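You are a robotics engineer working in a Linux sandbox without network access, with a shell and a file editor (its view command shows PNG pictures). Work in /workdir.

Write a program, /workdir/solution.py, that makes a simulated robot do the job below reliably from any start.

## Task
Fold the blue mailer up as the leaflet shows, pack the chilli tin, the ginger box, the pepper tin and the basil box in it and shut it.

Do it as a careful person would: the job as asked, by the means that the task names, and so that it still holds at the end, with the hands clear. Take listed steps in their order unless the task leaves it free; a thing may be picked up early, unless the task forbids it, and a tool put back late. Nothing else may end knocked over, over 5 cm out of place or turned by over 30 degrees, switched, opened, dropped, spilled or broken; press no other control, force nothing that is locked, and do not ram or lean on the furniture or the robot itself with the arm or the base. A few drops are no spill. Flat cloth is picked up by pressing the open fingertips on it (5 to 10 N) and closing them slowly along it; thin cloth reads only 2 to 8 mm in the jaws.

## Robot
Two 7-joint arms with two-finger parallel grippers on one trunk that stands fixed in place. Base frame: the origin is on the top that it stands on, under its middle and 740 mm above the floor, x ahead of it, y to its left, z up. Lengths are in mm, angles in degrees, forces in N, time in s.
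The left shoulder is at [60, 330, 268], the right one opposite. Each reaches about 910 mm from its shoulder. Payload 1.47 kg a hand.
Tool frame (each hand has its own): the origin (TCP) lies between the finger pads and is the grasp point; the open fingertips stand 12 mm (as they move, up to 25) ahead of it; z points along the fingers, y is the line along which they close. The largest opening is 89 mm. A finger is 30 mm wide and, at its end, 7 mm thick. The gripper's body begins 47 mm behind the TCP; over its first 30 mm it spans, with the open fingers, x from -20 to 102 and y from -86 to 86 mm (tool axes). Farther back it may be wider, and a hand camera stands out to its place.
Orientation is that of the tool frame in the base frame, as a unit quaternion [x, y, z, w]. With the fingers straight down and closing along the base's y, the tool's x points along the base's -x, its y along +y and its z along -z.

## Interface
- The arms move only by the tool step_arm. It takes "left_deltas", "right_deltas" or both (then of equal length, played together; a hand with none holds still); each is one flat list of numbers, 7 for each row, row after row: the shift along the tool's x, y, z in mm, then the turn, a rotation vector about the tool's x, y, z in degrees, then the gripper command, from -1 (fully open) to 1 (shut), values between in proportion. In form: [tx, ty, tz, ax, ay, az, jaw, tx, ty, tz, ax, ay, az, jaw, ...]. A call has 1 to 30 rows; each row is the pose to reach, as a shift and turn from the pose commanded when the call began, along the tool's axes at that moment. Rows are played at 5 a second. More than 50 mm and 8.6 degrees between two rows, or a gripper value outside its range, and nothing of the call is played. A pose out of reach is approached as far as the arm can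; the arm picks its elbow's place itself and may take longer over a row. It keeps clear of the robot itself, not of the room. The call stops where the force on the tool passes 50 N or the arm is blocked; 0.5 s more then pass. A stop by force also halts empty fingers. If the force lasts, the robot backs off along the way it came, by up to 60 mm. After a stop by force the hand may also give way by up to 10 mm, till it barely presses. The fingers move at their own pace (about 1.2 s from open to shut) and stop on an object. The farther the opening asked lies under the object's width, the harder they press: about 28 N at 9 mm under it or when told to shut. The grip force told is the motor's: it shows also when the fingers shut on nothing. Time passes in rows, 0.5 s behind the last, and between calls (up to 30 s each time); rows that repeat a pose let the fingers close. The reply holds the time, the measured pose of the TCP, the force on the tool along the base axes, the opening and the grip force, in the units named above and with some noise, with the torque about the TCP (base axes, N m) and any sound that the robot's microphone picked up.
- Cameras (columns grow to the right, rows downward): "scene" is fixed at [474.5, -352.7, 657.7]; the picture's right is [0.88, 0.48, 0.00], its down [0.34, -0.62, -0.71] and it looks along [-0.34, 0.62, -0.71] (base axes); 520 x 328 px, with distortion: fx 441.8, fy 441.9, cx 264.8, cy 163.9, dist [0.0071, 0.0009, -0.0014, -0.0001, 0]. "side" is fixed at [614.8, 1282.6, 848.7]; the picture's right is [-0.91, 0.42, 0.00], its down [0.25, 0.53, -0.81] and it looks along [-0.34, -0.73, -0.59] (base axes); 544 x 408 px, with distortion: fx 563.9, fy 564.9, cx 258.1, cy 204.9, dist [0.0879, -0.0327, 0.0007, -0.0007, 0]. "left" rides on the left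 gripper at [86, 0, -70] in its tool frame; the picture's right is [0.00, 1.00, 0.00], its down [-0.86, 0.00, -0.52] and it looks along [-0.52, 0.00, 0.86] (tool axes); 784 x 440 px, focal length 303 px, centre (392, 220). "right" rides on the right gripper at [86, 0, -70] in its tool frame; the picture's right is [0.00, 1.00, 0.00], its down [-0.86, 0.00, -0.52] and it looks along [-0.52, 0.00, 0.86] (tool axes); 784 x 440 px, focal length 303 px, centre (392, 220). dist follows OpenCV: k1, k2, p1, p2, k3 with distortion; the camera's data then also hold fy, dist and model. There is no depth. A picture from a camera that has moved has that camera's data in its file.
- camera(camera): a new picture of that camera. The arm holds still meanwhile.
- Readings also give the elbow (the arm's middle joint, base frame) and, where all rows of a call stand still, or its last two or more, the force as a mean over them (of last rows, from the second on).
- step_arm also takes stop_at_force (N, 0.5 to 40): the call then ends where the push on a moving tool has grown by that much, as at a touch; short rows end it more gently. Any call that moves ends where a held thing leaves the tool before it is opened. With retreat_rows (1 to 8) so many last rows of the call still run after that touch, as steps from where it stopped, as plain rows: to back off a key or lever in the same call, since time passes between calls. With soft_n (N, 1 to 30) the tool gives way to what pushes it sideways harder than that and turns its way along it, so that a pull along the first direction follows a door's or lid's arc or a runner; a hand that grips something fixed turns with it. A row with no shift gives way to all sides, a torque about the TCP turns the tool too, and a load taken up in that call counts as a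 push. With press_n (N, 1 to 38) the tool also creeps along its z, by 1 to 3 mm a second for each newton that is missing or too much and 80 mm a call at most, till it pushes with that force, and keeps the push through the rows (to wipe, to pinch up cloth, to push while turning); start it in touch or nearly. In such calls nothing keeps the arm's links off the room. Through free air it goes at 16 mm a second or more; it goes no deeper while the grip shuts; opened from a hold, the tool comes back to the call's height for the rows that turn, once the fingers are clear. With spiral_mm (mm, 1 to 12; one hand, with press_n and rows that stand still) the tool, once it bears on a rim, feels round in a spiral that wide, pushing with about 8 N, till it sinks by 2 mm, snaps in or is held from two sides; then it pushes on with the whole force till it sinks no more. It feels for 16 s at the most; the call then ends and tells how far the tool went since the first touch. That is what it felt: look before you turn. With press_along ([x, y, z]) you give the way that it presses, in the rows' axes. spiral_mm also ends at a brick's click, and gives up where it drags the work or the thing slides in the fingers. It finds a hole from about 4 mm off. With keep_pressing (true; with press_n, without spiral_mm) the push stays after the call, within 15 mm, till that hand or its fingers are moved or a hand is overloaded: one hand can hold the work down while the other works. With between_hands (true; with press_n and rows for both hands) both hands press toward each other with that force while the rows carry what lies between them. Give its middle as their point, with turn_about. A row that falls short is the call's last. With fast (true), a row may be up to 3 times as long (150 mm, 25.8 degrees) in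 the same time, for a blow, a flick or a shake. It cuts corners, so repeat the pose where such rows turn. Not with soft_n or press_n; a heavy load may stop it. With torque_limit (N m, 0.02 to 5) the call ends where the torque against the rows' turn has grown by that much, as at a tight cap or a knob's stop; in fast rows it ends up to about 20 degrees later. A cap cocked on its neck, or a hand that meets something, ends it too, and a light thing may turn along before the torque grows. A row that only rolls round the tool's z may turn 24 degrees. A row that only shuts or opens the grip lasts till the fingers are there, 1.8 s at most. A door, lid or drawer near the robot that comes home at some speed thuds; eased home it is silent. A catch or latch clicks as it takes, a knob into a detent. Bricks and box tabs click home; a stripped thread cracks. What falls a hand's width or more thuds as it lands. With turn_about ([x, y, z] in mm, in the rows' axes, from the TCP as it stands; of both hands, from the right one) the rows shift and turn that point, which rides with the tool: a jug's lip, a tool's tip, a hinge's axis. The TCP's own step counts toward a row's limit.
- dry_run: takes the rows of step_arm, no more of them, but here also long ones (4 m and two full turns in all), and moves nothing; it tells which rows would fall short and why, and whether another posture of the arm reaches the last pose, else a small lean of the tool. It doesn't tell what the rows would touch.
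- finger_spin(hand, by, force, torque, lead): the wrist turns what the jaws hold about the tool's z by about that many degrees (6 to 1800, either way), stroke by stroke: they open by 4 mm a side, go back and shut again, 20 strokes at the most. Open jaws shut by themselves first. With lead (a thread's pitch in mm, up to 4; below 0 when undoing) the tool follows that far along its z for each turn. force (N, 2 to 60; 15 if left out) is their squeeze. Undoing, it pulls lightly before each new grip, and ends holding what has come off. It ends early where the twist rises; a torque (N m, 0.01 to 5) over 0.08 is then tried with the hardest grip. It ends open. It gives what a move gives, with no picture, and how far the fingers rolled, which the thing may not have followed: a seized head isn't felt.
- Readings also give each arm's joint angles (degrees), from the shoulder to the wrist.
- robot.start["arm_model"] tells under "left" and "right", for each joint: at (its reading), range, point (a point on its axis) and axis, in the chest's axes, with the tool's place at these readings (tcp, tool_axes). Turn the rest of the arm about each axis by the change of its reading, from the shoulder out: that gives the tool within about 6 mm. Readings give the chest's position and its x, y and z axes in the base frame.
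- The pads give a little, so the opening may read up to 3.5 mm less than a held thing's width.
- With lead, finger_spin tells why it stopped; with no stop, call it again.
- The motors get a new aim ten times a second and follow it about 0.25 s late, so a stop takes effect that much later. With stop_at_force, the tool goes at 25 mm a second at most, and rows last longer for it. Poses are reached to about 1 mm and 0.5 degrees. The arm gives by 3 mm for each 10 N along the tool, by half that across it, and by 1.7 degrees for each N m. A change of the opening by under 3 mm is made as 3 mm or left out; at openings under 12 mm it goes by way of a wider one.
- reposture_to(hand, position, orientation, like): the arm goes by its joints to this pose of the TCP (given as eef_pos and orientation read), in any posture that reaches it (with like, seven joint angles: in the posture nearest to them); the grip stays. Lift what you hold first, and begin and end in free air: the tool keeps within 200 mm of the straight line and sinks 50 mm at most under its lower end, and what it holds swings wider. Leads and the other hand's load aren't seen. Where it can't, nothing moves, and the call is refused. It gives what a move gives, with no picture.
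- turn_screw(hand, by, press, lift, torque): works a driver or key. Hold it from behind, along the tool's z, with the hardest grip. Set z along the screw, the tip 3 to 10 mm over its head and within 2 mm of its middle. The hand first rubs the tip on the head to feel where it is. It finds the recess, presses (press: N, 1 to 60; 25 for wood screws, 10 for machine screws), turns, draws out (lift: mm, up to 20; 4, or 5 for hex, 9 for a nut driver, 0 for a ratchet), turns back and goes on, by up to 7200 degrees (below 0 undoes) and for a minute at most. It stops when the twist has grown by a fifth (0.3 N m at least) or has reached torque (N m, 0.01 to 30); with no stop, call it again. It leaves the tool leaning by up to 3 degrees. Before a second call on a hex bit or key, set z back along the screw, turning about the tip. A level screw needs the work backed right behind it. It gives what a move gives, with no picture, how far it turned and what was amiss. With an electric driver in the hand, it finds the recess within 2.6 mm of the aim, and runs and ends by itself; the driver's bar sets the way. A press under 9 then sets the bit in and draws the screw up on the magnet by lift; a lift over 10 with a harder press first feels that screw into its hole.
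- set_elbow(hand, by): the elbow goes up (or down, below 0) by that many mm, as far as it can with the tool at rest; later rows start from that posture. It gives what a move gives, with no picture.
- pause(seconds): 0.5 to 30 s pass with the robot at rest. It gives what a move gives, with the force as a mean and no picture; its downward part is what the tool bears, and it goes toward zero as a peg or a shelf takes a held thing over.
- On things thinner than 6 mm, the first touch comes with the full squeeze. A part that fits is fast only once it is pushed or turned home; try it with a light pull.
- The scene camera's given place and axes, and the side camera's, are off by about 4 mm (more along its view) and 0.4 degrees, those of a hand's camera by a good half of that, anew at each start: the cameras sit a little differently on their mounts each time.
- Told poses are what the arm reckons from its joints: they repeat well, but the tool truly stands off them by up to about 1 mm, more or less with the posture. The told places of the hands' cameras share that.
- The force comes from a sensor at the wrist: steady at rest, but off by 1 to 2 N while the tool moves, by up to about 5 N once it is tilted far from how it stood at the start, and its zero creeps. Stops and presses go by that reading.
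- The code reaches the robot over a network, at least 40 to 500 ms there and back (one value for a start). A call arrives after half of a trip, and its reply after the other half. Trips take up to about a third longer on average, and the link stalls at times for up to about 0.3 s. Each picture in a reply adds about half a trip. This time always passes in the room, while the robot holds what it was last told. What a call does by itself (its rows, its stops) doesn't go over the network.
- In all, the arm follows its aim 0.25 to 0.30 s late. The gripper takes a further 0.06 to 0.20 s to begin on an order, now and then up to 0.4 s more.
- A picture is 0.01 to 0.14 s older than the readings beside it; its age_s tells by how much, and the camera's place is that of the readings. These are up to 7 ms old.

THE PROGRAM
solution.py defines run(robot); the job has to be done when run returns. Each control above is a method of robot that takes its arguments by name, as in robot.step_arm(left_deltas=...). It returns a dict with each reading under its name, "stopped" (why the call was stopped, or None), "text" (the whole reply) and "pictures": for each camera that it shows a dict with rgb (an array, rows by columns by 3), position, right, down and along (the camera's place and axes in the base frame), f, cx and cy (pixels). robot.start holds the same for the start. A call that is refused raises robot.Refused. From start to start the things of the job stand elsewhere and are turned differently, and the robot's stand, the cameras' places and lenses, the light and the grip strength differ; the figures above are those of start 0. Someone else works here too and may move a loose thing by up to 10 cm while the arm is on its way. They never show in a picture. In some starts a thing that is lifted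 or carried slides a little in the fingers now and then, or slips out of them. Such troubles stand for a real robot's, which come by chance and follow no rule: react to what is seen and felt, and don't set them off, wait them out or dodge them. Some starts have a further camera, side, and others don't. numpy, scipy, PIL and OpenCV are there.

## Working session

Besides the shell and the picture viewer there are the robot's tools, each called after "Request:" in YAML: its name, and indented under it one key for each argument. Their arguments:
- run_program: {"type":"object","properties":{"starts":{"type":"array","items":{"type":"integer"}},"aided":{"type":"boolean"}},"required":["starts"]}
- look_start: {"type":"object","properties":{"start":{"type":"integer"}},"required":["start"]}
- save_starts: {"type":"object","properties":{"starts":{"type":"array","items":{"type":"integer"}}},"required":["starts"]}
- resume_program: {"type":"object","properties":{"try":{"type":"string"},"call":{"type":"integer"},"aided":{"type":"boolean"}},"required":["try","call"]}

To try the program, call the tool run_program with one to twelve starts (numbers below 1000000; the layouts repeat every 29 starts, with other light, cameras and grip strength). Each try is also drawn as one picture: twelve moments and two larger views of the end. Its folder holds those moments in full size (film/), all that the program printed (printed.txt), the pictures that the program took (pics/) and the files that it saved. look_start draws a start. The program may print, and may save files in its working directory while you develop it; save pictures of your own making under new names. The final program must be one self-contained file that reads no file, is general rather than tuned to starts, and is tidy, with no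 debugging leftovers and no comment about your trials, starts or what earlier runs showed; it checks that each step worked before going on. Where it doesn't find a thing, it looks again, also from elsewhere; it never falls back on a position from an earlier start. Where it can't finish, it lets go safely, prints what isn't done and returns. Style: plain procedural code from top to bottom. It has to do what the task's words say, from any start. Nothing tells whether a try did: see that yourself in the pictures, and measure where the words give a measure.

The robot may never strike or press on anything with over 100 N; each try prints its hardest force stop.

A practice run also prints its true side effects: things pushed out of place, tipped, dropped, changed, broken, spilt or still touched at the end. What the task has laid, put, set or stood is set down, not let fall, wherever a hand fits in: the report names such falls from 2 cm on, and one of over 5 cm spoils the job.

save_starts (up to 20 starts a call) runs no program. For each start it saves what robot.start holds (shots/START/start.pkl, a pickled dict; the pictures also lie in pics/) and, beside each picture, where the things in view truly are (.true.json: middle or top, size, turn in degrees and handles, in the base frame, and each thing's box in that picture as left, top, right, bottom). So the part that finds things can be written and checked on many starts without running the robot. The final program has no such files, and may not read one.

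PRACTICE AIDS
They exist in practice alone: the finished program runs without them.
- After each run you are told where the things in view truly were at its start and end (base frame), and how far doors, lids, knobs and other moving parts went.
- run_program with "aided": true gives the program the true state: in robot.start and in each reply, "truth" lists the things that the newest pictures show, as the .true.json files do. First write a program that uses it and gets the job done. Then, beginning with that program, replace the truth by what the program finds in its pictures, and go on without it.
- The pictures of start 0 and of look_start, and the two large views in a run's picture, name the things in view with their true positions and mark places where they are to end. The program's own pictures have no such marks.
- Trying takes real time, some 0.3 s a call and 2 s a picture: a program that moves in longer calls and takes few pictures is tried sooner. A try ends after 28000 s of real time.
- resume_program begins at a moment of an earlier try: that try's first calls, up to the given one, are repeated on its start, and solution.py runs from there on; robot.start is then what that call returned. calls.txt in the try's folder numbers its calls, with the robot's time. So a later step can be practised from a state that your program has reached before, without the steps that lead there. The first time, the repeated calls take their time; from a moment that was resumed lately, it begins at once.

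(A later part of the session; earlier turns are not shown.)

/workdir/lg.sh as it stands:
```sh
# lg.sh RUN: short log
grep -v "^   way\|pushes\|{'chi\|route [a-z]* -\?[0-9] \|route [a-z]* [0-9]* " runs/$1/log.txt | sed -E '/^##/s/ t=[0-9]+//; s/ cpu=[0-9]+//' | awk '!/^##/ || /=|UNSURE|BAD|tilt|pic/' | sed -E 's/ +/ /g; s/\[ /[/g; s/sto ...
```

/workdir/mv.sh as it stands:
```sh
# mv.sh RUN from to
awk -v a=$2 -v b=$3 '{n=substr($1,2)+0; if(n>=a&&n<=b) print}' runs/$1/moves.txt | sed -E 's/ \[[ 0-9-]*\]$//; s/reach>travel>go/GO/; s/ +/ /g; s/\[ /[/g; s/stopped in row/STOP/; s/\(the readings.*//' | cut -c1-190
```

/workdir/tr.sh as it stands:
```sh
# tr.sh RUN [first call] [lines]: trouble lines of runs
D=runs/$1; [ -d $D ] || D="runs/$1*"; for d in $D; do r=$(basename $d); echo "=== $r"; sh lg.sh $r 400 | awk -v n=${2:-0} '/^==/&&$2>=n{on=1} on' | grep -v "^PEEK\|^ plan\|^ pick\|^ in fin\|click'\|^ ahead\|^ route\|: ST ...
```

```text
truly, at the start (base frame, mm): blue mailer middle [300.0, 233.0, 2.0], turned 89.0 degrees; chilli tin middle [91.0, 492.0, 15.0], turned -62.0 degrees; blue mailer inside top [296.0, 233.0, 3.0], turned 89.0 degrees; ginger box middle [162.0, 529.0, 15.0], turned -62.0 degrees; pepper tin middle [232.0, 567.0, 15.0], turned -62.0 degrees; basil box middle [303.0, 604.0, 15.0], turned -62.0 degrees; blue mailer left front ear middle [389.0, 104.0, 2.0], turned to -0.0 degrees (shut 90.0, open 0.0); blue mailer left wall top middle [297.0, 63.0, 2.0], turned to 0.0 degrees (shut 90.0, open 0.0); blue mailer left inner wall middle [296.0, 29.0, 2.0], turned to 0.0 degrees (shut 90.0, open 0.0); blue mailer left outer wall middle [297.0, 98.0, 2.0], turned to 0.0 degrees (shut 90.0, open 0.0); blue checked towel middle [-27.0, 893.0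, 16.0], its own corners [[108.0, 882.0, 1.0], [63.0, 956.0, 5.0], [-166.0, 881.0, 3.0], [-64.0, 756.0, 1.0]], 30% lying open; blue mailer front wall middle [393.0, 231.0, 2.0], turned to 0.0 degrees (shut 90.0, open 0.0); white parts tray middle [197.0, 548.0, 6.0], turned -62.0 degrees; green napkin middle [253.0, 886.0, 18.0], its own corners [[283.0, 870.0, 1.0], [293.0, 991.0, 10.0], [157.0, 881.0, 51.0], [183.0, 809.0, 1.0]], 30% lying open; blue mailer left back ear middle [206.0, 107.0, 2.0], turned to 0.0 degrees (shut 90.0, open 0.0); blue mailer right front ear middle [394.0, 358.0, 2.0], turned to -0.0 degrees (shut 90.0, open 0.0)
truly, at the end (base frame, mm): blue mailer left wall top middle [436.0, 110.0, 65.0], turned to 80.6 degrees (shut 90.0, open 0.0); blue mailer lid middle [339.0, 85.0, 62.0], turned to 91.2 degrees (shut 90.0, open 0.0); blue mailer left lid wing middle [429.0, 107.0, 39.0], turned to 89.1 degrees (shut 90.0, open 0.0); blue mailer left inner wall middle [432.0, 109.0, 35.0], turned to 98.7 degrees (shut 90.0, open 0.0); blue mailer left outer wall middle [439.0, 111.0, 33.0], turned to 89.6 degrees (shut 90.0, open 0.0); blue mailer front wall middle [324.0, 145.0, 33.0], turned to 89.3 degrees (shut 90.0, open 0.0); blue mailer tuck flap middle [324.0, 142.0, 32.0], turned to 88.3 degrees (shut 90.0, open 0.0); blue mailer left back ear middle [444.0, 77.0, 31.0], turned to 89.6 degrees (shut 90.0, open 0.0); blue mailer back wall middle [354.0, 26.0, 33.0], turned to 91.0 degrees (shut 90.0, open 0.0); blue mailer right wall top middle [242.0, 60.0, 64.0], turned to 91.6 degrees (shut 90.0, open 0.0); blue mailer right inner wall middle [245.0, 61.0, 33.0], turned to 88.6 degrees (shut 90.0, open 0.0); blue mailer right outer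 wall middle [239.0, 60.0, 33.0], turned to 89.6 degrees (shut 90.0, open 0.0)
truly, parts that move: blue mailer left front ear turns from 90 (shut) to 0 (open) degrees: -0 at the start, -14.5 to 151.1 on the way, 89.5 at the end; blue mailer left wall top turns from 90 (shut) to 0 (open) degrees: 0 at the start, -0.2 to 80.6 on the way, 80.6 at the end; blue mailer left inner wall turns from 90 (shut) to 0 (open) degrees: 0 at the start, 0 to 108.1 on the way, 98.7 at the end; blue mailer left outer wall turns from 90 (shut) to 0 (open) degrees: 0 at the start, -0.6 to 90.4 on the way, 89.6 at the end; blue mailer front wall turns from 90 (shut) to 0 (open) degrees: 0 at the start, 0 to 141.8 on the way, 89.3 at the end; blue mailer left back ear turns from 90 (shut) to 0 (open) degrees: 0 at the start, -4.1 to 144.8 on the way, 89.6 at the end; blue mailer right front ear turns from 90 (shut) to 0 (open) degrees: -0 at the start, -14.5 to 150.6 on the way, 90 at the end; blue mailer back wall turns from 90 (shut) to 0 (open) degrees: -0 at the start, -0 to 92.2 on the way, 91 at the end

start 16: the program ran to its end; ended at 893 s after 635 calls; force stops 0; side effects: none; picture: runs/069_start16/film.png
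truly, at the start (base frame, mm): blue mailer middle [286.0, 195.0, 2.0], turned 115.0 degrees; chilli tin middle [30.0, 615.0, 15.0], turned -89.0 degrees; blue mailer inside top [282.0, 194.0, 3.0], turned 115.0 degrees; ginger box middle [110.0, 616.0, 15.0], turned -89.0 degrees; pepper tin middle [190.0, 618.0, 15.0], turned -89.0 degrees; basil box middle [270.0, 620.0, 15.0], turned -89.0 degrees; blue mailer left inner wall middle [373.0, 11.0, 2.0], turned to 0.0 degrees (shut 90.0, open 0.0); blue mailer left front ear middle [423.0, 120.0, 2.0], turned to -0.0 degrees (shut 90.0, open 0.0); blue mailer left wall top middle [359.0, 42.0, 2.0], turned to 0.0 degrees (shut 90.0, open 0.0); blue mailer left outer wall middle [344.0, 73.0, 2.0], turned to 0.0 degrees (shut 90.0, open 0.0); white parts tray middle [150.0, 617.0, 6.0], turned -89.0 degrees; green napkin middle [203.0, 836.0, 18.0], its own corners [[233.0, 820.0, 1.0], [243.0, 941.0, 10.0], [107.0, 831.0, 51.0], [133.0, 759.0, 1.0]], 30% lying open; blue checked towel middle [-77.0, 843.0, 16.0], its own corners [[58.0, 832.0, 1.0], [13.0, 906.0, 5.0], [-216.0, 831.0, 3.0], [-114.0, 706.0, 1.0]], 30% lying open; blue mailer left back ear middle [258.0, 41.0, 2.0], turned to 0.0 degrees (shut 90.0, open 0.0); blue mailer front wall middle [369.0, 235.0, 2.0], turned to 0.0 degrees (shut 90.0, open 0.0); blue mailer back wall middle [202.0, 155.0, 2.0], turned to -0.0 degrees (shut 90.0, open 0.0)
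truly, at the end (base frame, mm): blue mailer right wall top middle [350.0, -71.0, 64.0], turned to 93.3 degrees (shut 90.0, open 0.0); blue mailer left wall top middle [333.0, 129.0, 65.0], turned to 88.3 degrees (shut 90.0, open 0.0); blue mailer lid middle [342.0, 29.0, 62.0], turned to 91.3 degrees (shut 90.0, open 0.0); blue mailer left lid wing middle [334.0, 121.0, 39.0], turned to 89.1 degrees (shut 90.0, open 0.0); blue mailer right lid wing middle [350.0, -64.0, 39.0], turned to 88.1 degrees (shut 90.0, open 0.0); blue mailer right outer wall middle [351.0, -74.0, 33.0], turned to 89.6 degrees (shut 90.0, open 0.0); blue mailer left inner wall middle [333.0, 125.0, 34.0], turned to 91.0 degrees (shut 90.0, open 0.0); blue mailer right inner wall middle [350.0, -68.0, 33.0], turned to 86.9 degrees (shut 90.0, open 0.0); blue mailer left outer wall middle [333.0, 132.0, 33.0], turned to 89.6 degrees (shut 90.0, open 0.0); blue mailer back wall middle [403.0, 34.0, 33.0], turned to 90.9 degrees (shut 90.0, open 0.0); blue mailer tuck flap middle [283.0, 24.0, 32.0], turned to 88.2 degrees (shut 90.0, open 0.0); blue mailer front wall middle [280.0, 23.0, 33.0], turned to 89.4 degrees (shut 90.0, open 0.0)
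truly, parts that move: blue mailer left inner wall turns from 90 (shut) to 0 (open) degrees: 0 at the start, -0.3 to 112 on the way, 91 at the end; blue mailer left front ear turns from 90 (shut) to 0 (open) degrees: -0 at the start, -14.1 to 149.4 on the way, 89.5 at the end; blue mailer left wall top turns from 90 (shut) to 0 (open) degrees: 0 at the start, -0.3 to 88.5 on the way, 88.3 at the end; blue mailer left outer wall turns from 90 (shut) to 0 (open) degrees: 0 at the start, -0.2 to 90.4 on the way, 89.6 at the end; blue mailer left back ear turns from 90 (shut) to 0 (open) degrees: 0 at the start, -4.1 to 140.6 on the way, 89.5 at the end; blue mailer front wall turns from 90 (shut) to 0 (open) degrees: 0 at the start, 0 to 141.6 on the way, 89.4 at the end; blue mailer back wall turns from 90 (shut) to 0 (open) degrees: -0 at the start, -0 to 137.3 on the way, 90.9 at the end; blue mailer left lid wing turns from 90 (shut) to 0 (open) degrees: 0 at the start, -3.8 to 143 on the way, 89.1 at the end

start 17: the program ran to its end; ended at 1463 s after 909 calls; force stops 1, the hardest at 58 N; side effects: parcel flap is still touched; parcel left roll is still touched; picture: runs/069_start17/film.png
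truly, at the start (base frame, mm): blue mailer middle [219.0, 118.0, 2.0], turned 55.0 degrees; chilli tin middle [3.0, 503.0, 15.0], turned -73.0 degrees; blue mailer inside top [216.0, 120.0, 3.0], turned 55.0 degrees; ginger box middle [79.0, 526.0, 15.0], turned -73.0 degrees; pepper tin middle [156.0, 548.0, 15.0], turned -73.0 degrees; basil box middle [233.0, 571.0, 15.0], turned -73.0 degrees; blue mailer right front ear middle [367.0, 170.0, 2.0], turned to -0.0 degrees (shut 90.0, open 0.0); blue mailer front wall middle [295.0, 65.0, 2.0], turned to 0.0 degrees (shut 90.0, open 0.0); green napkin middle [153.0, 786.0, 18.0], its own corners [[183.0, 770.0, 1.0], [193.0, 891.0, 10.0], [57.0, 781.0, 51.0], [83.0, 709.0, 1.0]], 30% lying open; blue mailer right outer wall middle [296.0, 229.0, 2.0], turned to 0.0 degrees (shut 90.0, open 0.0); blue mailer right wall top middle [316.0, 257.0, 2.0], turned to 0.0 degrees (shut 90.0, open 0.0); blue mailer left front ear middle [221.0, -39.0, 2.0], turned to -0.0 degrees (shut 90.0, open 0.0); blue mailer right inner wall middle [336.0, 286.0, 2.0], turned to 0.0 degrees (shut 90.0, open 0.0); blue checked towel middle [-126.0, 793.0, 16.0], its own corners [[8.0, 782.0, 1.0], [-37.0, 856.0, 5.0], [-266.0, 781.0, 3.0], [-164.0, 656.0, 1.0]], 30% lying open; white parts tray middle [118.0, 537.0, 6.0], turned -73.0 degrees; blue mailer left outer wall middle [142.0, 7.0, 2.0], turned to 0.0 degrees (shut 90.0, open 0.0)
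truly, at the end (base frame, mm): blue mailer middle [237.0, -67.0, 2.0], turned 5.0 degrees; pepper tin middle [295.0, -89.0, 14.0], turned -175.0 degrees; basil box middle [205.0, -92.0, 14.0], turned -175.0 degrees; blue mailer left lid wing middle [145.0, -79.0, 74.0], turned to 88.3 degrees (shut 90.0, open 0.0); blue mailer left wall top middle [137.0, -75.0, 65.0], turned to 87.2 degrees (shut 90.0, open 0.0); blue mailer tuck flap middle [243.0, -139.0, 128.0], turned to 20.3 degrees (shut 90.0, open 0.0); blue mailer left outer wall middle [134.0, -76.0, 33.0], turned to 89.6 degrees (shut 90.0, open 0.0); blue mailer lid middle [236.0, -59.0, 94.0], turned to 59.4 degrees (shut 90.0, open 0.0); blue mailer front wall middle [242.0, -128.0, 33.0], turned to 90.0 degrees (shut 90.0, open 0.0); blue mailer right lid wing middle [330.0, -64.0, 74.0], turned to 88.3 degrees (shut 90.0, open 0.0); blue mailer right wall top middle [337.0, -59.0, 65.0], turned to 81.2 degrees (shut 90.0, open 0.0); blue mailer back wall middle [232.0, -6.0, 33.0], turned to 91.2 degrees (shut 90.0, open 0.0); blue mailer right inner wall middle [333.0, -59.0, 35.0], turned to 98.1 degrees (shut 90.0, open 0.0); blue mailer right outer wall middle [340.0, -58.0, 33.0], turned to 89.6 degrees (shut 90.0, open 0.0); mailer leaflet middle [-251.0, 78.0, 133.0], turned 108.0 degrees; spinner bowl middle [75.0, -5.0, -319.0], turned 90.0 degrees
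truly, parts that move: blue mailer right front ear turns from 90 (shut) to 0 (open) degrees: -0 at the start, -13 to 149.6 on the way, 89.6 at the end; blue mailer front wall turns from 90 (shut) to 0 (open) degrees: 0 at the start, 0 to 141.1 on the way, 90 at the end; blue mailer right outer wall turns from 90 (shut) to 0 (open) degrees: 0 at the start, -0.5 to 89.9 on the way, 89.6 at the end; blue mailer right wall top turns from 90 (shut) to 0 (open) degrees: 0 at the start, 0 to 81.2 on the way, 81.2 at the end; blue mailer left front ear turns from 90 (shut) to 0 (open) degrees: -0 at the start, -13 to 150.5 on the way, 89.5 at the end; blue mailer right inner wall turns from 90 (shut) to 0 (open) degrees: 0 at the start, 0 to 108 on the way, 98.1 at the end; blue mailer left outer wall turns from 90 (shut) to 0 (open) degrees: 0 at the start, -0.4 to 90.2 on the way, 89.6 at the end; blue mailer right back ear turns from 90 (shut) to 0 (open) degrees: 0 at the start, -1 to 140.7 on the way, 89.6 at the end

start 18: the program ran to its end; ended at 1335 s after 762 calls; force stops 0; side effects: none; picture: runs/069_start18/film.png
truly, at the start (base frame, mm): blue mailer middle [282.0, 146.0, 2.0], turned 76.0 degrees; chilli tin middle [29.0, 529.0, 15.0], turned -79.0 degrees; blue mailer inside top [279.0, 147.0, 3.0], turned 76.0 degrees; ginger box middle [107.0, 545.0, 15.0], turned -79.0 degrees; pepper tin middle [186.0, 561.0, 15.0], turned -79.0 degrees; basil box middle [264.0, 576.0, 15.0], turned -79.0 degrees; blue mailer left front ear middle [341.0, 0.0, 2.0], turned to -0.0 degrees (shut 90.0, open 0.0); blue mailer front wall middle [372.0, 123.0, 2.0], turned to 0.0 degrees (shut 90.0, open 0.0); green napkin middle [203.0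, 836.0, 18.0], its own corners [[233.0, 820.0, 1.0], [243.0, 941.0, 10.0], [107.0, 831.0, 51.0], [133.0, 759.0, 1.0]], 30% lying open; blue checked towel middle [-76.0, 843.0, 16.0], its own corners [[58.0, 832.0, 1.0], [13.0, 906.0, 5.0], [-216.0, 831.0, 3.0], [-114.0, 706.0, 1.0]], 30% lying open; white parts tray middle [146.0, 553.0, 6.0], turned -79.0 degrees; blue mailer left outer wall middle [250.0, 15.0, 2.0], turned to 0.0 degrees (shut 90.0, open 0.0); blue mailer left wall top middle [241.0, -19.0, 2.0], turned to 0.0 degrees (shut 90.0, open 0.0); blue mailer left inner wall middle [233.0, -53.0, 2.0], turned to 0.0 degrees (shut 90.0, open 0.0); blue mailer right front ear middle [402.0, 247.0, 2.0], turned to -0.0 degrees (shut 90.0, open 0.0); blue mailer left back ear middle [163.0, 44.0, 2.0], turned to 0.0 degrees (shut 90.0, open 0.0)
truly, at the end (base frame, mm): blue mailer left wall top middle [330.0, 114.0, 65.0], turned to 80.5 degrees (shut 90.0, open 0.0); blue mailer right wall top middle [322.0, -86.0, 64.0], turned to 94.0 degrees (shut 90.0, open 0.0); blue mailer left lid wing middle [330.0, 107.0, 39.0], turned to 89.1 degrees (shut 90.0, open 0.0); blue mailer lid middle [326.0, 14.0, 62.0], turned to 91.4 degrees (shut 90.0, open 0.0); blue mailer right lid wing middle [323.0, -78.0, 39.0], turned to 88.0 degrees (shut 90.0, open 0.0); blue mailer left inner wall middle [329.0, 111.0, 35.0], turned to 98.7 degrees (shut 90.0, open 0.0); blue mailer left outer wall middle [330.0, 118.0, 33.0], turned to 89.6 degrees (shut 90.0, open 0.0); blue mailer right outer wall middle [322.0, -89.0, 33.0], turned to 89.6 degrees (shut 90.0, open 0.0); blue mailer right inner wall middle [322.0, -83.0, 33.0], turned to 86.4 degrees (shut 90.0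, open 0.0); blue mailer back wall middle [387.0, 12.0, 33.0], turned to 90.8 degrees (shut 90.0, open 0.0); blue mailer tuck flap middle [267.0, 17.0, 32.0], turned to 88.2 degrees (shut 90.0, open 0.0); blue mailer front wall middle [264.0, 17.0, 33.0], turned to 89.4 degrees (shut 90.0, open 0.0)
truly, parts that move: blue mailer left front ear turns from 90 (shut) to 0 (open) degrees: -0 at the start, -18.3 to 149.8 on the way, 89.6 at the end; blue mailer front wall turns from 90 (shut) to 0 (open) degrees: 0 at the start, 0 to 143.1 on the way, 89.4 at the end; blue mailer left outer wall turns from 90 (shut) to 0 (open) degrees: 0 at the start, 0 to 90.4 on the way, 89.6 at the end; blue mailer left wall top turns from 90 (shut) to 0 (open) degrees: 0 at the start, -0.2 to 80.5 on the way, 80.5 at the end; blue mailer left inner wall turns from 90 (shut) to 0 (open) degrees: 0 at the start, -0.1 to 107.7 on the way, 98.7 at the end; blue mailer right front ear turns from 90 (shut) to 0 (open) degrees: -0 at the start, -18.3 to 145.1 on the way, 89.5 at the end; blue mailer left back ear turns from 90 (shut) to 0 (open) degrees: 0 at the start, -1 to 142 on the way, 89.6 at the end; blue mailer right outer wall turns from 90 (shut) to 0 (open) degrees: 0 at the start, -0.1 to 90.4 on the way, 89.6 at the end

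start 11: the program ran to its end; ended at 695 s after 436 calls; force stops 0; side effects: none; picture: runs/069_start11/film.png
truly, at the start (base frame, mm): blue mailer middle [111.0, -209.0, 2.0], turned -46.0 degrees; chilli tin middle [291.0, -513.0, 15.0], turned -57.0 degrees; blue mailer inside top [114.0, -206.0, 3.0], turned -46.0 degrees; ginger box middle [358.0, -469.0, 15.0], turned -57.0 degrees; pepper tin middle [425.0, -425.0, 15.0], turned -57.0 degrees; basil box middle [492.0, -382.0, 15.0], turned -57.0 degrees; white parts tray middle [391.0, -447.0, 6.0], turned -57.0 degrees; blue mailer right inner wall middle [253.0, -356.0, 2.0], turned to 0.0 degrees (shut 90.0, open 0.0); blue mailer right wall top middle [229.0, -331.0, 2.0], turned to 0.0 degrees (shut 90.0, open 0.0); mailer leaflet middle [442.0, 63.0, 133.0], turned -52.0 degrees; blue mailer right outer wall middle [205.0, -306.0, 2.0], turned to 0.0 degrees (shut 90.0, open 0.0); blue mailer right front ear middle [134.0, -364.0, 2.0], turned to -0.0 degrees (shut 90.0, open 0.0); blue mailer right back ear middle [265.0, -237.0, 2.0], turned to 0.0 degrees (shut 90.0, open 0.0); blue mailer tuck flap middle [307.0, -20.0, 2.0], turned to -0.0 degrees (shut 90.0, open 0.0); blue mailer right lid wing middle [324.0, -163.0, 2.0], turned to 0.0 degrees (shut 90.0, open 0.0); blue mailer lid middle [244.0, -81.0, 2.0], turned to -0.0 degrees (shut 90.0, open 0.0)
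truly, at the end (base frame, mm): blue mailer middle [305.0, -307.0, 2.0], turned 28.0 degrees; chilli tin middle [291.0, -513.0, 15.0], turned -57.0 degrees; blue mailer inside top [304.0, -303.0, 3.0], turned 28.0 degrees; ginger box middle [358.0, -469.0, 15.0], turned -57.0 degrees; pepper tin middle [425.0, -425.0, 15.0], turned -57.0 degrees; basil box middle [492.0, -382.0, 15.0], turned -57.0 degrees; blue mailer right front ear middle [449.0, -305.0, 31.0], turned to -0.6 degrees (shut 90.0, open 0.0); blue mailer front wall middle [337.0, -366.0, 32.0], turned to 79.6 degrees (shut 90.0, open 0.0); blue mailer right outer wall middle [424.0, -243.0, 2.0], turned to 0.2 degrees (shut 90.0, open 0.0); blue mailer right wall top middle [455.0, -226.0, 2.0], turned to -0.0 degrees (shut 90.0, open 0.0); white parts tray middle [391.0, -447.0, 6.0], turned -57.0 degrees; blue mailer right inner wall middle [485.0, -210.0, 2.0], turned to 0.0 degrees (shut 90.0, open 0.0); blue mailer right back ear middle [376.0, -169.0, 16.0], turned to 0.2 degrees (shut 90.0, open 0.0); mailer leaflet middle [450.0, 70.0, 133.0], turned -49.0 degrees; blue mailer back wall middle [263.0, -229.0, 17.0], turned to 29.2 degrees (shut 90.0, open 0.0); blue mailer right lid wing middle [326.0, -102.0, 61.0], turned to 0.2 degrees (shut 90.0, open 0.0)
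truly, parts that move: blue mailer right inner wall turns from 90 (shut) to 0 (open) degrees: 0 at the start, 0 to 0.2 on the way, 0 at the end; blue mailer right wall top turns from 90 (shut) to 0 (open) degrees: 0 at the start, -0.2 to 0 on the way, -0 at the end; blue mailer right outer wall turns from 90 (shut) to 0 (open) degrees: 0 at the start, 0 to 0.5 on the way, 0.2 at the end; blue mailer right front ear turns from 90 (shut) to 0 (open) degrees: -0 at the start, -14.6 to -0 on the way, -0.6 at the end; blue mailer right back ear turns from 90 (shut) to 0 (open) degrees: 0 at the start, 0 to 0.3 on the way, 0.2 at the end; blue mailer tuck flap turns from 90 (shut) to 0 (open) degrees: -0 at the start, -0 to -0 on the way, -0 at the end; blue mailer right lid wing turns from 90 (shut) to 0 (open) degrees: 0 at the start, 0 to 0.3 on the way, 0.2 at the end; blue mailer lid turns from 90 (shut) to 0 (open) degrees: -0 at the start, -1.4 to 1.1 on the way, -1.4 at the end

start 15: the program ran to its end; ended at 1508 s after 836 calls; force stops 0; side effects: pa tray was pushed out of place; parcel flap is still touched; picture: runs/069_start15/film.png
truly, at the start (base frame, mm): blue mailer middle [226.0, -252.0, 2.0], turned 83.0 degrees; chilli tin middle [42.0, 168.0, 15.0], turned -91.0 degrees; blue mailer inside top [222.0, -252.0, 3.0], turned 83.0 degrees; ginger box middle [122.0, 167.0, 15.0], turned -91.0 degrees; pepper tin middle [202.0, 165.0, 15.0], turned -91.0 degrees; basil box middle [282.0, 164.0, 15.0], turned -91.0 degrees; blue mailer front wall middle [318.0, -264.0, 2.0], turned to 0.0 degrees (shut 90.0, open 0.0); blue mailer right front ear middle [333.0, -137.0, 2.0], turned to -0.0 degrees (shut 90.0, open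 0.0); blue mailer left front ear middle [301.0, -390.0, 2.0], turned to -0.0 degrees (shut 90.0, open 0.0); blue mailer right outer wall middle [243.0, -118.0, 2.0], turned to 0.0 degrees (shut 90.0, open 0.0); blue mailer right wall top middle [247.0, -84.0, 2.0], turned to 0.0 degrees (shut 90.0, open 0.0); blue mailer right inner wall middle [252.0, -50.0, 2.0], turned to 0.0 degrees (shut 90.0, open 0.0); blue mailer left outer wall middle [209.0, -386.0, 2.0], turned to 0.0 degrees (shut 90.0, open 0.0); white parts tray middle [162.0, 166.0, 6.0], turned -91.0 degrees; blue mailer left wall top middle [204.0, -421.0, 2.0], turned to 0.0 degrees (shut 90.0, open 0.0); blue mailer back wall middle [133.0, -240.0, 2.0], turned to -0.0 degrees (shut 90.0, open 0.0)
truly, at the end (base frame, mm): blue mailer middle [249.0, 135.0, 2.0], turned -2.0 degrees; blue mailer inside top [249.0, 139.0, 3.0], turned -2.0 degrees; ginger box middle [212.0, 172.0, 14.0], turned 178.0 degrees; pepper tin middle [302.0, 116.0, 14.0], turned 177.0 degrees; blue mailer tuck flap middle [246.0, 69.0, 84.0], turned to 79.2 degrees (shut 90.0, open 0.0); blue mailer right front ear middle [348.0, 97.0, 32.0], turned to 89.6 degrees (shut 90.0, open 0.0); blue mailer right lid wing middle [341.0, 127.0, 65.0], turned to 88.5 degrees (shut 90.0, open 0.0); blue mailer front wall middle [247.0, 74.0, 33.0], turned to 89.9 degrees (shut 90.0, open 0.0); blue mailer right wall top middle [349.0, 131.0, 65.0], turned to 80.5 degrees (shut 90.0, open 0.0); blue mailer right inner wall middle [345.0, 132.0, 35.0], turned to 98.8 degrees (shut 90.0, open 0.0); blue mailer lid middle [249.0, 140.0, 86.0], turned to 68.0 degrees (shut 90.0, open 0.0); blue mailer right outer wall middle [352.0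, 131.0, 33.0], turned to 89.6 degrees (shut 90.0, open 0.0); blue mailer back wall middle [251.0, 196.0, 33.0], turned to 91.0 degrees (shut 90.0, open 0.0); blue mailer left wall top middle [149.0, 139.0, 65.0], turned to 90.1 degrees (shut 90.0, open 0.0); blue mailer left outer wall middle [146.0, 139.0, 33.0], turned to 89.6 degrees (shut 90.0, open 0.0); white parts tray middle [171.0, 266.0, 6.0], turned -92.0 degrees
truly, parts that move: blue mailer front wall turns from 90 (shut) to 0 (open) degrees: 0 at the start, 0 to 140.9 on the way, 89.9 at the end; blue mailer right front ear turns from 90 (shut) to 0 (open) degrees: -0 at the start, -12.5 to 153 on the way, 89.6 at the end; blue mailer left front ear turns from 90 (shut) to 0 (open) degrees: -0 at the start, -12.5 to 150.8 on the way, 89.5 at the end; blue mailer right outer wall turns from 90 (shut) to 0 (open) degrees: 0 at the start, 0 to 90.4 on the way, 89.6 at the end; blue mailer right wall top turns from 90 (shut) to 0 (open) degrees: 0 at the start, -0.3 to 80.5 on the way, 80.5 at the end; blue mailer right inner wall turns from 90 (shut) to 0 (open) degrees: 0 at the start, 0 to 109.2 on the way, 98.8 at the end; blue mailer left outer wall turns from 90 (shut) to 0 (open) degrees: 0 at the start, -0.3 to 90.3 on the way, 89.6 at the end; blue mailer left wall top turns from 90 (shut) to 0 (open) degrees: 0 at the start, -0.1 to 90.6 on the way, 90.1 at the end

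start 20: the program ran to its end; ended at 1248 s after 772 calls; force stops 0; side effects: none; picture: runs/069_start20/film.png
truly, at the start (base frame, mm): blue mailer middle [153.0, -122.0, 2.0], turned 12.0 degrees; chilli tin middle [482.0, 87.0, 15.0], turned 28.0 degrees; blue mailer inside top [152.0, -118.0, 3.0], turned 12.0 degrees; ginger box middle [444.0, 158.0, 15.0], turned 28.0 degrees; pepper tin middle [407.0, 228.0, 15.0], turned 28.0 degrees; basil box middle [369.0, 299.0, 15.0], turned 28.0 degrees; white parts tray middle [426.0, 193.0, 6.0], turned 28.0 degrees; blue mailer right inner wall middle [352.0, -80.0, 2.0], turned to 0.0 degrees (shut 90.0, open 0.0); blue mailer right wall top middle [319.0, -87.0, 2.0], turned to 0.0 degrees (shut 90.0, open 0.0); blue mailer right outer wall middle [285.0, -94.0, 2.0], turned to 0.0 degrees (shut 90.0, open 0.0); blue mailer right front ear middle [296.0, -186.0, 2.0], turned to -0.0 degrees (shut 90.0, open 0.0); blue mailer right back ear middle [258.0, -6.0, 2.0], turned to 0.0 degrees (shut 90.0, open 0.0); green napkin middle [593.0, 377.0, 18.0], its own corners [[603.0, 344.0, 1.0], [696.0, 423.0, 10.0], [522.0, 441.0, 51.0], [489.0, 373.0, 1.0]], 30% lying open; blue mailer right lid wing middle [227.0, 83.0, 2.0], turned to 0.0 degrees (shut 90.0, open 0.0); blue mailer front wall middle [172.0, -213.0, 2.0], turned to 0.0 degrees (shut 90.0, open 0.0); blue mailer back wall middle [133.0, -31.0, 2.0], turned to -0.0 degrees (shut 90.0, open 0.0)
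truly, at the end (base frame, mm): blue mailer right wall top middle [319.0, -118.0, 65.0], turned to 80.5 degrees (shut 90.0, open 0.0); blue mailer right lid wing middle [320.0, -110.0, 39.0], turned to 89.1 degrees (shut 90.0, open 0.0); blue mailer lid middle [320.0, -17.0, 62.0], turned to 91.2 degrees (shut 90.0, open 0.0); blue mailer right inner wall middle [319.0, -114.0, 35.0], turned to 98.7 degrees (shut 90.0, open 0.0); blue mailer right outer wall middle [319.0, -121.0, 33.0], turned to 89.6 degrees (shut 90.0, open 0.0); blue mailer left wall top middle [320.0, 83.0, 64.0], turned to 93.2 degrees (shut 90.0, open 0.0); blue mailer back wall middle [381.0, -18.0, 33.0], turned to 91.0 degrees (shut 90.0, open 0.0); white parts tray middle [426.0, 193.0, 6.0], turned 28.0 degrees; blue mailer left lid wing middle [321.0, 75.0, 39.0], turned to 88.2 degrees (shut 90.0, open 0.0); blue mailer left outer wall middle [320.0, 86.0, 33.0], turned to 89.6 degrees (shut 90.0, open 0.0); blue mailer left inner wall middle [320.0, 79.0, 33.0], turned to 86.9 degrees (shut 90.0, open 0.0); blue mailer tuck flap middle [261.0, -17.0, 32.0], turned to 88.4 degrees (shut 90.0, open 0.0); blue mailer front wall middle [258.0, -17.0, 33.0], turned to 89.4 degrees (shut 90.0, open 0.0); green napkin middle [593.0, 377.0, 18.0], its own corners [[603.0, 344.0, 1.0], [696.0, 423.0, 10.0], [522.0, 441.0, 51.0], [489.0, 373.0, 1.0]], 30% lying open
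truly, parts that move: blue mailer right inner wall turns from 90 (shut) to 0 (open) degrees: 0 at the start, 0 to 109.2 on the way, 98.7 at the end; blue mailer right wall top turns from 90 (shut) to 0 (open) degrees: 0 at the start, -0.1 to 80.5 on the way, 80.5 at the end; blue mailer right outer wall turns from 90 (shut) to 0 (open) degrees: 0 at the start, -0.6 to 90.4 on the way, 89.6 at the end; blue mailer right front ear turns from 90 (shut) to 0 (open) degrees: -0 at the start, -14.2 to 152 on the way, 89.6 at the end; blue mailer right back ear turns from 90 (shut) to 0 (open) degrees: 0 at the start, -1 to 142 on the way, 89.5 at the end; blue mailer right lid wing turns from 90 (shut) to 0 (open) degrees: 0 at the start, -0.8 to 146.3 on the way, 89.1 at the end; blue mailer front wall turns from 90 (shut) to 0 (open) degrees: 0 at the start, -0.1 to 141.7 on the way, 89.4 at the end; blue mailer back wall turns from 90 (shut) to 0 (open) degrees: -0 at the start, -0 to 92.1 on the way, 91 at the end

start 27: the program ran to its end; ended at 1128 s after 656 calls; force stops 0; side effects: none; picture: runs/069_start27/film.png
truly, at the start (base frame, mm): blue mailer middle [498.0, -298.0, 2.0], turned 112.0 degrees; chilli tin middle [272.0, 52.0, 15.0], turned 147.0 degrees; blue mailer inside top [494.0, -299.0, 3.0], turned 112.0 degrees; ginger box middle [228.0, -15.0, 15.0], turned 147.0 degrees; pepper tin middle [184.0, -82.0, 15.0], turned 147.0 degrees; basil box middle [140.0, -148.0, 15.0], turned 147.0 degrees; blue mailer left back ear middle [459.0, -450.0, 2.0], turned to 0.0 degrees (shut 90.0, open 0.0); blue mailer left lid wing middle [368.0, -473.0, 2.0], turned to 0.0 degrees (shut 90.0, open 0.0); blue mailer back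 wall middle [411.0, -332.0, 2.0], turned to -0.0 degrees (shut 90.0, open 0.0); blue mailer lid middle [326.0, -366.0, 2.0], turned to -0.0 degrees (shut 90.0, open 0.0); blue mailer left outer wall middle [547.0, -423.0, 2.0], turned to 0.0 degrees (shut 90.0, open 0.0); blue mailer left wall top middle [560.0, -456.0, 2.0], turned to 0.0 degrees (shut 90.0, open 0.0); blue mailer left inner wall middle [573.0, -488.0, 2.0], turned to 0.0 degrees (shut 90.0, open 0.0); blue mailer tuck flap middle [244.0, -398.0, 2.0], turned to -0.0 degrees (shut 90.0, open 0.0); blue mailer right lid wing middle [283.0, -259.0, 2.0], turned to 0.0 degrees (shut 90.0, open 0.0); blue mailer right back ear middle [365.0, -213.0, 2.0], turned to 0.0 degrees (shut 90.0, open 0.0)
truly, at the end (base frame, mm): blue mailer lid middle [470.0, -230.0, 62.0], turned to 91.3 degrees (shut 90.0, open 0.0); blue mailer left wall top middle [481.0, -330.0, 65.0], turned to 84.8 degrees (shut 90.0, open 0.0); blue mailer front wall middle [532.0, -224.0, 33.0], turned to 89.5 degrees (shut 90.0, open 0.0); blue mailer tuck flap middle [529.0, -224.0, 32.0], turned to 88.3 degrees (shut 90.0, open 0.0); blue mailer right wall top middle [461.0, -131.0, 64.0], turned to 93.9 degrees (shut 90.0, open 0.0); blue mailer left lid wing middle [480.0, -322.0, 39.0], turned to 89.1 degrees (shut 90.0, open 0.0); blue mailer left inner wall middle [481.0, -326.0, 34.0], turned to 94.5 degrees (shut 90.0, open 0.0); blue mailer right lid wing middle [461.0, -138.0, 39.0], turned to 88.0 degrees (shut 90.0, open 0.0); blue mailer left outer wall middle [481.0, -333.0, 33.0], turned to 89.6 degrees (shut 90.0, open 0.0); blue mailer back wall middle [410.0, -237.0, 33.0], turned to 90.9 degrees (shut 90.0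, open 0.0); blue mailer right inner wall middle [461.0, -134.0, 33.0], turned to 86.4 degrees (shut 90.0, open 0.0); blue mailer right outer wall middle [460.0, -127.0, 33.0], turned to 89.6 degrees (shut 90.0, open 0.0); white parts tray middle [206.0, -48.0, 6.0], turned 147.0 degrees; green napkin middle [-24.0, 169.0, 18.0], its own corners [[9.0, 179.0, 1.0], [-69.0, 272.0, 10.0], [-88.0, 97.0, 51.0], [-19.0, 65.0, 1.0]], 30% lying open
truly, parts that move: blue mailer left back ear turns from 90 (shut) to 0 (open) degrees: 0 at the start, -4.3 to 143 on the way, 89.5 at the end; blue mailer left lid wing turns from 90 (shut) to 0 (open) degrees: 0 at the start, -1.1 to 147.6 on the way, 89.1 at the end; blue mailer back wall turns from 90 (shut) to 0 (open) degrees: -0 at the start, -0 to 137.4 on the way, 90.9 at the end; blue mailer lid turns from 90 (shut) to 0 (open) degrees: -0 at the start, -8.5 to 91.3 on the way, 91.3 at the end; blue mailer left outer wall turns from 90 (shut) to 0 (open) degrees: 0 at the start, 0 to 90.4 on the way, 89.6 at the end; blue mailer left wall top turns from 90 (shut) to 0 (open) degrees: 0 at the start, -0.3 to 85.8 on the way, 84.8 at the end; blue mailer left inner wall turns from 90 (shut) to 0 (open) degrees: 0 at the start, 0 to 112.9 on the way, 94.5 at the end; blue mailer tuck flap turns from 90 (shut) to 0 (open) degrees: -0 at the start, -0.1 to 121.4 on the way, 88.3 at the end

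start 28: the program ran to its end; ended at 583 s after 295 calls; force stops 0; side effects: none; picture: runs/069_start28/film.png
truly, at the start (base frame, mm): blue mailer middle [149.0, -129.0, 2.0], turned -75.0 degrees; chilli tin middle [161.0, -551.0, 15.0], turned -69.0 degrees; blue mailer inside top [152.0, -128.0, 3.0], turned -75.0 degrees; ginger box middle [235.0, -522.0, 15.0], turned -69.0 degrees; pepper tin middle [310.0, -493.0, 15.0], turned -69.0 degrees; basil box middle [384.0, -463.0, 15.0], turned -69.0 degrees; mailer leaflet middle [543.0, -30.0, 133.0], turned -69.0 degrees; blue mailer tuck flap middle [412.0, -60.0, 2.0], turned to -0.0 degrees (shut 90.0, open 0.0); blue mailer lid middle [327.0, -83.0, 2.0], turned to -0.0 degrees (shut 90.0, open 0.0); blue mailer right lid wing middle [357.0, -194.0, 2.0], turned to 0.0 degrees (shut 90.0, open 0.0); blue mailer left lid wing middle [299.0, 29.0, 2.0], turned to 0.0 degrees (shut 90.0, open 0.0); green napkin middle [148.0, -786.0, 18.0], its own corners [[117.0, -770.0, 1.0], [107.0, -891.0, 10.0], [243.0, -781.0, 51.0], [218.0, -709.0, 1.0]], 30% lying open; blue mailer back wall middle [239.0, -106.0, 2.0], turned to -0.0 degrees (shut 90.0, open 0.0); blue mailer right back ear middle [270.0, -229.0, 2.0], turned to 0.0 degrees (shut 90.0, open 0.0); blue mailer left back ear middle [205.0, 17.0, 2.0], turned to 0.0 degrees (shut 90.0, open 0.0); blue mailer right outer wall middle [183.0, -260.0, 2.0], turned to 0.0 degrees (shut 90.0, open 0.0)
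truly, at the end (base frame, mm): blue mailer middle [124.0, 59.0, 2.0], turned 28.0 degrees; chilli tin middle [161.0, -551.0, 15.0], turned -69.0 degrees; blue mailer inside top [122.0, 63.0, 3.0], turned 28.0 degrees; ginger box middle [235.0, -522.0, 15.0], turned -69.0 degrees; pepper tin middle [310.0, -493.0, 15.0], turned -69.0 degrees; basil box middle [384.0, -463.0, 15.0], turned -69.0 degrees; blue mailer right front ear middle [279.0, 39.0, 2.0], turned to -0.0 degrees (shut 90.0, open 0.0); blue mailer right wall top middle [273.0, 140.0, 2.0], turned to -0.1 degrees (shut 90.0, open 0.0); blue mailer right outer wall middle [242.0, 124.0, 2.0], turned to 0.0 degrees (shut 90.0, open 0.0); blue mailer right inner wall middle [303.0, 157.0, 2.0], turned to 0.1 degrees (shut 90.0, open 0.0); blue mailer front wall middle [168.0, -22.0, 2.0], turned to -0.1 degrees (shut 90.0, open 0.0); mailer leaflet middle [543.0, -30.0, 133.0], turned -69.0 degrees; blue mailer right back ear middle [192.0, 201.0, 2.0], turned to 0.0 degrees (shut 90.0, open 0.0); white parts tray middle [272.0, -507.0, 6.0], turned -69.0 degrees; blue mailer back wall middle [79.0, 141.0, 2.0], turned to 0.0 degrees (shut 90.0, open 0.0); blue mailer left front ear middle [55.0, -82.0, 2.0], turned to 0.0 degrees (shut 90.0, open 0.0)
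truly, parts that move: blue mailer tuck flap turns from 90 (shut) to 0 (open) degrees: -0 at the start, -0 to -0 on the way, -0 at the end; blue mailer lid turns from 90 (shut) to 0 (open) degrees: -0 at the start, -0 to -0 on the way, 0 at the end; blue mailer right lid wing turns from 90 (shut) to 0 (open) degrees: 0 at the start, 0 to 0 on the way, 0 at the end; blue mailer left lid wing turns from 90 (shut) to 0 (open) degrees: 0 at the start, 0 to 0 on the way, 0 at the end; blue mailer back wall turns from 90 (shut) to 0 (open) degrees: -0 at the start, -0.1 to -0 on the way, 0 at the end; blue mailer right back ear turns from 90 (shut) to 0 (open) degrees: 0 at the start, 0 to 0 on the way, 0 at the end; blue mailer left back ear turns from 90 (shut) to 0 (open) degrees: 0 at the start, 0 to 0 on the way, 0 at the end; blue mailer right outer wall turns from 90 (shut) to 0 (open) degrees: 0 at the start, 0 to 0 on the way, 0 at the end
```

```bash
cd /workdir && for s in 9 12 13 14 16 18 20 27; do sh tr.sh 069_start$s 0 16; done
```

```text
=== 069_start9
== 614 t=895 shut_lid 
end 634 928.3 118
=== 069_start12
== 598 t=872 shut_lid 
end 617 903.5 135
=== 069_start13
== 127 t=256 raise_back 
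## 155 see13 [-3.2 -2.1 -0.2] tilt 27 back=12/28
raise back: the mailer has moved
== 162 t=304 raise_back 1
## 166 see14 [-5.1 -4.9 -0.4] s0.8 611/823 BAD tilt 28 front=75/74 back=5/28 lid=-6/-0 lfe=5 li=4
## 171 see15 [-4. -3. -0.5] tilt 23 back=5/28
## 184 see16 [1.1 -6.2 -0.7] s0.6 438/539 BAD back=77/77
== 185 t=349 fold_ears 1
## 234 see22 [4.3 -4.5 -0.3] s0.7 512/619 BAD/81 lfe=5/-1
fold ears: the right back ear has not stayed in
== 658 t=1183 shut_lid 
end 680 1227.4 199
=== 069_start14
== 385 t=545 pack chilli tin
 bring out 19 -106 [90.5 492.3 117.4 25.7] [70.5 652.3 100. ] 20.0
== 613 t=850 shut_lid 
end 635 885.6 105
=== 069_start16
== 614 t=860 shut_lid 
end 635 892.9 142
=== 069_start18
== 140 t=256 raise_front 
## 148 see12 [-4.1 -3. 0. ] tilt 22 front=62/75 back=5/22 lid=-7/-0
raise front: the mailer has moved
== 152 t=276 raise_front 1
## 156 see13 [-4.3 -2.3 -0. ] s0.7 485/739 BAD tilt 22 front=93/75/22 lt=7 li=9
## 161 see14 [-4.5 -2.9 0.1] tilt 22 front=94/75/22
## 178 see15 [-4.8 -2.1 -0. ] s1.5 338/598 BAD tilt 22 front=90/84/22/-5
== 178 t=330 raise_back 
## 186 see16 [-10.7 0.3 -2.8] s1.6 276/634 UNSURE BAD tilt 12 front=90/84/21 lid=17/-1
## 191 see17 [-0.1 -0.5 -0.2] tilt 12/21 lid=10/-1
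raise back: the mailer has moved
== 194 t=356 raise_back 1
## 198 see18 [-2.9 -2.4 -0.1] s0.7 475/777 BAD tilt 21 front=94/84/21 rfe=8/-4 rt=4/-0 ri=4/-0 lt=7 li=9
## 203 see19 [3.1 0.8 -0.5] s0.9 304/701 UNSURE tilt 21 front=106/80/21 rfe=8/-4
## 212 see20 [-1.3 -1.3 -0.5] tilt 12 front=87/78/21/-4
## 217 see21 [-1.6 -0.6 -0.1] tilt 12 front=85/78/21/-4
=== 069_start20
== 750 t=1203 shut_lid 
## 759 see75 [0. -2.3 -0.4] s0.8 584/621 BAD lid=83/83 flap=85/96
end 772 1246.3 147
=== 069_start27
== 636 t=1084 shut_lid 
## 645 see58 [-0.1 -1.7 -0.2] s0.6 627/650 BAD lid=82/82 flap=87/96
end 656 1126.0 95
```

```bash
cd /workdir && for s in 17 15 11 28; do sh tr.sh 069_start$s 0 44; done
```

```text
=== 069_start17
== 470 t=712 pack chilli tin
 bring out 20 -115 [2. 503. 106.1 25.7] [2. 663. 340.] 20.0
== 512 t=779 pack ginger box
 bring out 20 -125 [79.3 525.8 106. 26.6] [279.3 445.8 60. ] 20.0
== 677 t=1022 tip_flap 
## 744 see64 [-0.2 0.6 -0.4] s0.7 602/694 BAD flap=87/25
== 744 t=1130 fold_flap 
## 753 see65 [-0.2 0. 0.3] s0.6 591/737 BAD flap=76/25
== 753 t=1142 shut_lid 
 #755 t=1154 r tip [1.9 4.9 156.1] F [-1.7 -1.5 6.7]  op 49.5 STOP 25 (right) LIMIT at 58 N 
== 766 t=1186 shut_lid 1
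shut lid: the flap has not gone in
== 804 t=1274 shut_lid 2
shut lid: the flap has not gone in
== 843 t=1350 shut_lid 3
shut lid: the flap has not gone in
== 880 t=1422 shut_lid 4
shut lid: the flap has not gone in
FAILED shut lid
end 909 1461.6 335
=== 069_start15
== 166 t=282 raise_back 
## 195 see18 [0.1 -1.2 0.3] tilt 5 
== 480 t=826 pack chilli tin
 bring out -3 -14 [40.4 167.1 87.8 25.9] [160.4 27.1 340. ] 20.0
== 760 t=1302 shut_lid 
 refused right it found no way there; nothing moved [382.8 64.3 -16.8 0. -0. -52.3] [49.2, -21.4, 9.0, 129.5, 3.4, 71.5, -45.3]
shut lid: the right arm fell short
 refused left it found no way there; nothing moved [245. -24. -190. 0. -0. -69.8] [88.2, -27.2, 2.6, 170.2, -19.2, 41.5, -108.3]
== 773 t=1345 shut_lid 1
shut lid: the mailer has moved
== 791 t=1387 shut_lid 2
shut lid: the fingers have no hold on the front
== 813 t=1438 shut_lid 3
shut lid: the mailer has moved
== 826 t=1475 shut_lid 4
## 836 see79 [-1.7 -6.7 0.6] s1.0 495/743 BAD lid=55/68 flap=68/79 rfe=82/90 rbe=84/90
shut lid: the mailer has moved
FAILED shut lid
end 836 1505.8 290
=== 069_start11
== 337 t=550 raise_back 
raise back: the arms have no room at the mailer
== 369 t=593 raise_back 1
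raise back: the arms have no room at the mailer
== 420 t=664 raise_back 2
raise back: the arms have no room at the mailer
== 426 t=679 raise_back 3
raise back: the arms have no room at the mailer
== 432 t=693 raise_back 4
raise back: the arms have no room at the mailer
FAILED raise back
end 436 693.3 141
=== 069_start28
== 33 t=50 raise_front 
raise front: the left arm fell short
== 64 t=145 raise_front 1
raise front: the arms have no room at the mailer
== 279 t=546 raise_front 2
raise front: the arms have no room at the mailer
== 285 t=563 raise_front 3
raise front: the arms have no room at the mailer
== 291 t=580 raise_front 4
raise front: the arms have no room at the mailer
FAILED raise front
end 295 579.9 112
```

```bash
cd /workdir && awk '/^== 1[0-9][0-9] /{on=1} /^== 2[5-9][0-9]/{on=0} on' runs/069_start13/log.txt | cut -c1-190 | head -40; sh mv.sh 069_start13 127 165 | cut -c1-170
```

```text
== 105 t=218 cpu=83 raise_front 
   plan 22 right (array([-45.,  44.,  28.]), 0) [3]
## 112 see8 t=226 [272.2  51.5 302.6] [ 0.2 -2.5 -0.4] s0.8 509/550    
## 127 see9 t=256 [272.2  52.6 302.7] [ 1.2 -1.4 -0.3] s0.9 580/647    front=81/80
== 127 t=256 cpu=84 raise_back 
   way 5412 4460 18 15 2 [252.2  52.6 302.7] 85
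## 134 see10 t=268 [271.7  52.7 302.6] [ 0.7 -1.3 -0.4] s0.7 671/709    
## 143 see11 t=280 [272.3  51.6 302.7] [ 0.3 -1.4 -0.3] s0.8 623/679    
## 148 see12 t=284 [252.3  52.7 302.8] [ 0.3 -1.3 -0.2] s0.8 609/677    
   plan 26 left (array([214.,   0.,  28.]), 0) [4]
## 155 see13 t=292 [238.8  46.9 299.8] [-3.2 -2.1 -0.2] s1.4 406/657   tilt 27 back=12/28
raise back: the mailer has moved
   route left 6 [197.8 -28.3 170. ] [165.5  55.7 170. ] [294.8 159.5 220. ] [367.6 106.6 220. ]
== 162 t=304 cpu=86 raise_back 1
## 166 see14 t=304 [235.9  43.1 299.6] [-5.1 -4.9 -0.4] s0.8 611/823  BAD tilt 28 front=75/74 back=5/28 lid=-6/-0 flap=1/-0 rfe=1/-1 rbe=-3/0 rw=-2/0 ro=2/0 rt=1/-0 ri=2/-0 lfe=5 lbe=0 lw=-1
   plan 45 left (array([214.,   0.,  28.]), 0) [4]
## 171 see15 t=319 [234.   44.  299.5] [-4.  -3.  -0.5] s0.9 476/672   tilt 23 back=5/28
## 184 see16 t=344 [235.1  37.8 299.3] [ 1.1 -6.2 -0.7] s0.6 438/539  BAD  back=77/77
== 185 t=349 cpu=97 fold_ears  1
   way 5911 5370 38 15 2 [235.1  37.8 309.3] 102
## 194 see17 t=364 [232.5  41.8 299.2] [-0.5 -2.2  0.2] s1.2 582/657    lfe=5/-1
## 203 see18 t=375 [232.1  41.1 299.1] [-0.9 -0.9  0.1] s1.3 472/562    lfe=5/-1
## 208 see19 t=379 [234.9  37.1 309. ] [-0.1 -1.9  0. ] s1.2 472/566    lfe=5/-1
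   way 5869 5415 22 0 1 [234.9  37.1 309. ] 107
   plan 12 right (array([-72. , -61.5,  55. ]), 180) [0 0]
## 216 see20 t=395 [234.3  38.5 309.2] [-1.7 -0.5  0.2] s0.8 607/686    lfe=5/-1
## 225 see21 t=408 [233.6  36.7 308.9] [-0.4 -1.3 -0.1] s1.1 515/650    lfe=5/-1
## 234 see22 t=428 [239.3  33.5 308.7] [ 4.3 -4.5 -0.3] s0.7 512/619  BAD  rbe=3/81 lfe=5/-1
fold ears: the right back ear has not stayed in
== 242 t=447 cpu=109 fold_ears 1 1
## 246 see23 t=447 [234.1  36.9 309.1] [-0.9 -1.1  0.1] s0.8 539/590    front=80 back=73/74 lid=5/6 flap=2/1 rfe=-2/-1 rbe=82/81 rw=-1/-0 ro=-1/0 rt=1/-0 ri=-1/0 lfe=1 lbe=-3 lw=-1/0 lo=-2 l
   way 8148 7575 23 0 1 [234.1  36.9 309.1] 129
   plan 12 right (array([-72. , -61.5,  55. ]), 180) [0 0]
## 254 see24 t=478 [233.9  37.1 309.1] [-1.1 -0.9  0.1] s0.7 604/647    
## 263 see25 t=490 [233.3  36.6 309.2] [-0.7 -1.4  0.2] s0.7 593/661    
## 273 see26 t=510 [234.6  36.9 309. ] [ 0.6 -1.1 -0. ] s0.7 495/586    rfe=92/90
 #128 t=265 r prepare>carry>make_way>watch>go>swing tip [264.5 -9.7 195.4] F [0.1 0.3 -0.2] oF [-0. 0.7 -0.1] op 0.0 g16 
 #129 t=266 r prepare>carry>make_way>watch>go tip [264.3 -9.6 195.3] F [0.1 0.2 -0.2] oF [0. 0.9 0.1] op 0.0 g16 
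 #130 t=268 l prepare>carry>pinch_front>GO tip [39.6 -76.2 79.1] F [-0.1 0.9 0.1] oF [0.1 0.3 -0.3] op 44.0 
 #135 t=272 l prepare>carry>pinch_front>GO tip [39.7 -76.1 79. ] F [0.1 0.9 0. ] oF [0.1 0.4 -0.3] op 44.0 
 #136 t=275 l prepare>carry>pinch_front tip [39.9 -75.5 29.5] F [-0. 0.5 0.1] oF [0. 0.2 -0.3] op 44.0 
 #137 t=278 l prepare>carry>pinch_front tip [39.8 -62. 29. ] F [0.3 0.9 0.4] oF [0.2 0.3 -0.2] op 2.8 g25 
 #138 t=279 l prepare>carry>pinch_front>squeeze tip [39.8 -62. 29. ] F [0.5 1.1 0.4] oF [0.1 0.3 -0.4] op 2.8 g25 
 #139 t=280 l prepare>carry>pinch_front tip [40.2 -62. 28.9] F [1.2 0.5 2.7] oF [0.3 0.3 -0.3] op 2.8 g25 
 #144 t=284 l prepare>carry tip [26.9 -78.1 28.9] F [-0.7 0.6 2. ] oF [0.1 0.3 -0.1] op 2.8 g24 
 #149 t=289 l let_go tip [38.9 -89.9 28.5] F [-0.2 0.8 0.1] oF [0.1 0.3 -0.2] op 72.5 
 #150 t=290 l let_go>rise tip [38.1 -89.7 105.4] F [-0.1 0.6 -0.2] oF [-0.2 0.2 -0.1] op 72.5 
 #151 t=292 r press_down>GO tip [214.1 0.2 28.3] F [0.4 0.3 -0.1] oF [-0.2 0.5 -0.4] op 0.0 g16 
 #156 t=295 l rise tip [44.4 -73.2 150.9] F [0. 0. -0.2] oF [0.3 0.5 -0.2] op 72.5 
 #157 t=297 r rise tip [215.4 28.7 145.5] F [0.4 -0.2 0.1] oF [0. 0.4 0. ] op 0.0 g16 
 #158 t=298 l watch>go>swing tip [-43.9 -59.3 151.7] F [0.1 0.6 -0.1] oF [0.2 0.3 0. ] op 72.5 
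 #159 t=300 l watch>go>swing tip [-70. 104.7 201.2] F [0.2 0.5 -0.4] oF [0.2 0.2 -0.1] op 72.5 
 #160 t=301 l watch>go>swing tip [11.9 141.6 201.1] F [0.4 0.5 -0.2] oF [0.2 0.3 0.2] op 72.5 
 #161 t=303 l watch>go tip [11.9 141.6 201. ] F [0.1 0.4 0. ] oF [0.2 0.4 0.1] op 72.5 
 #162 t=304 r watch>go tip [197.1 35.8 195.6] F [0.2 0.2 -0.5] oF [0. 0.8 0.2] op 0.0 g15 
```

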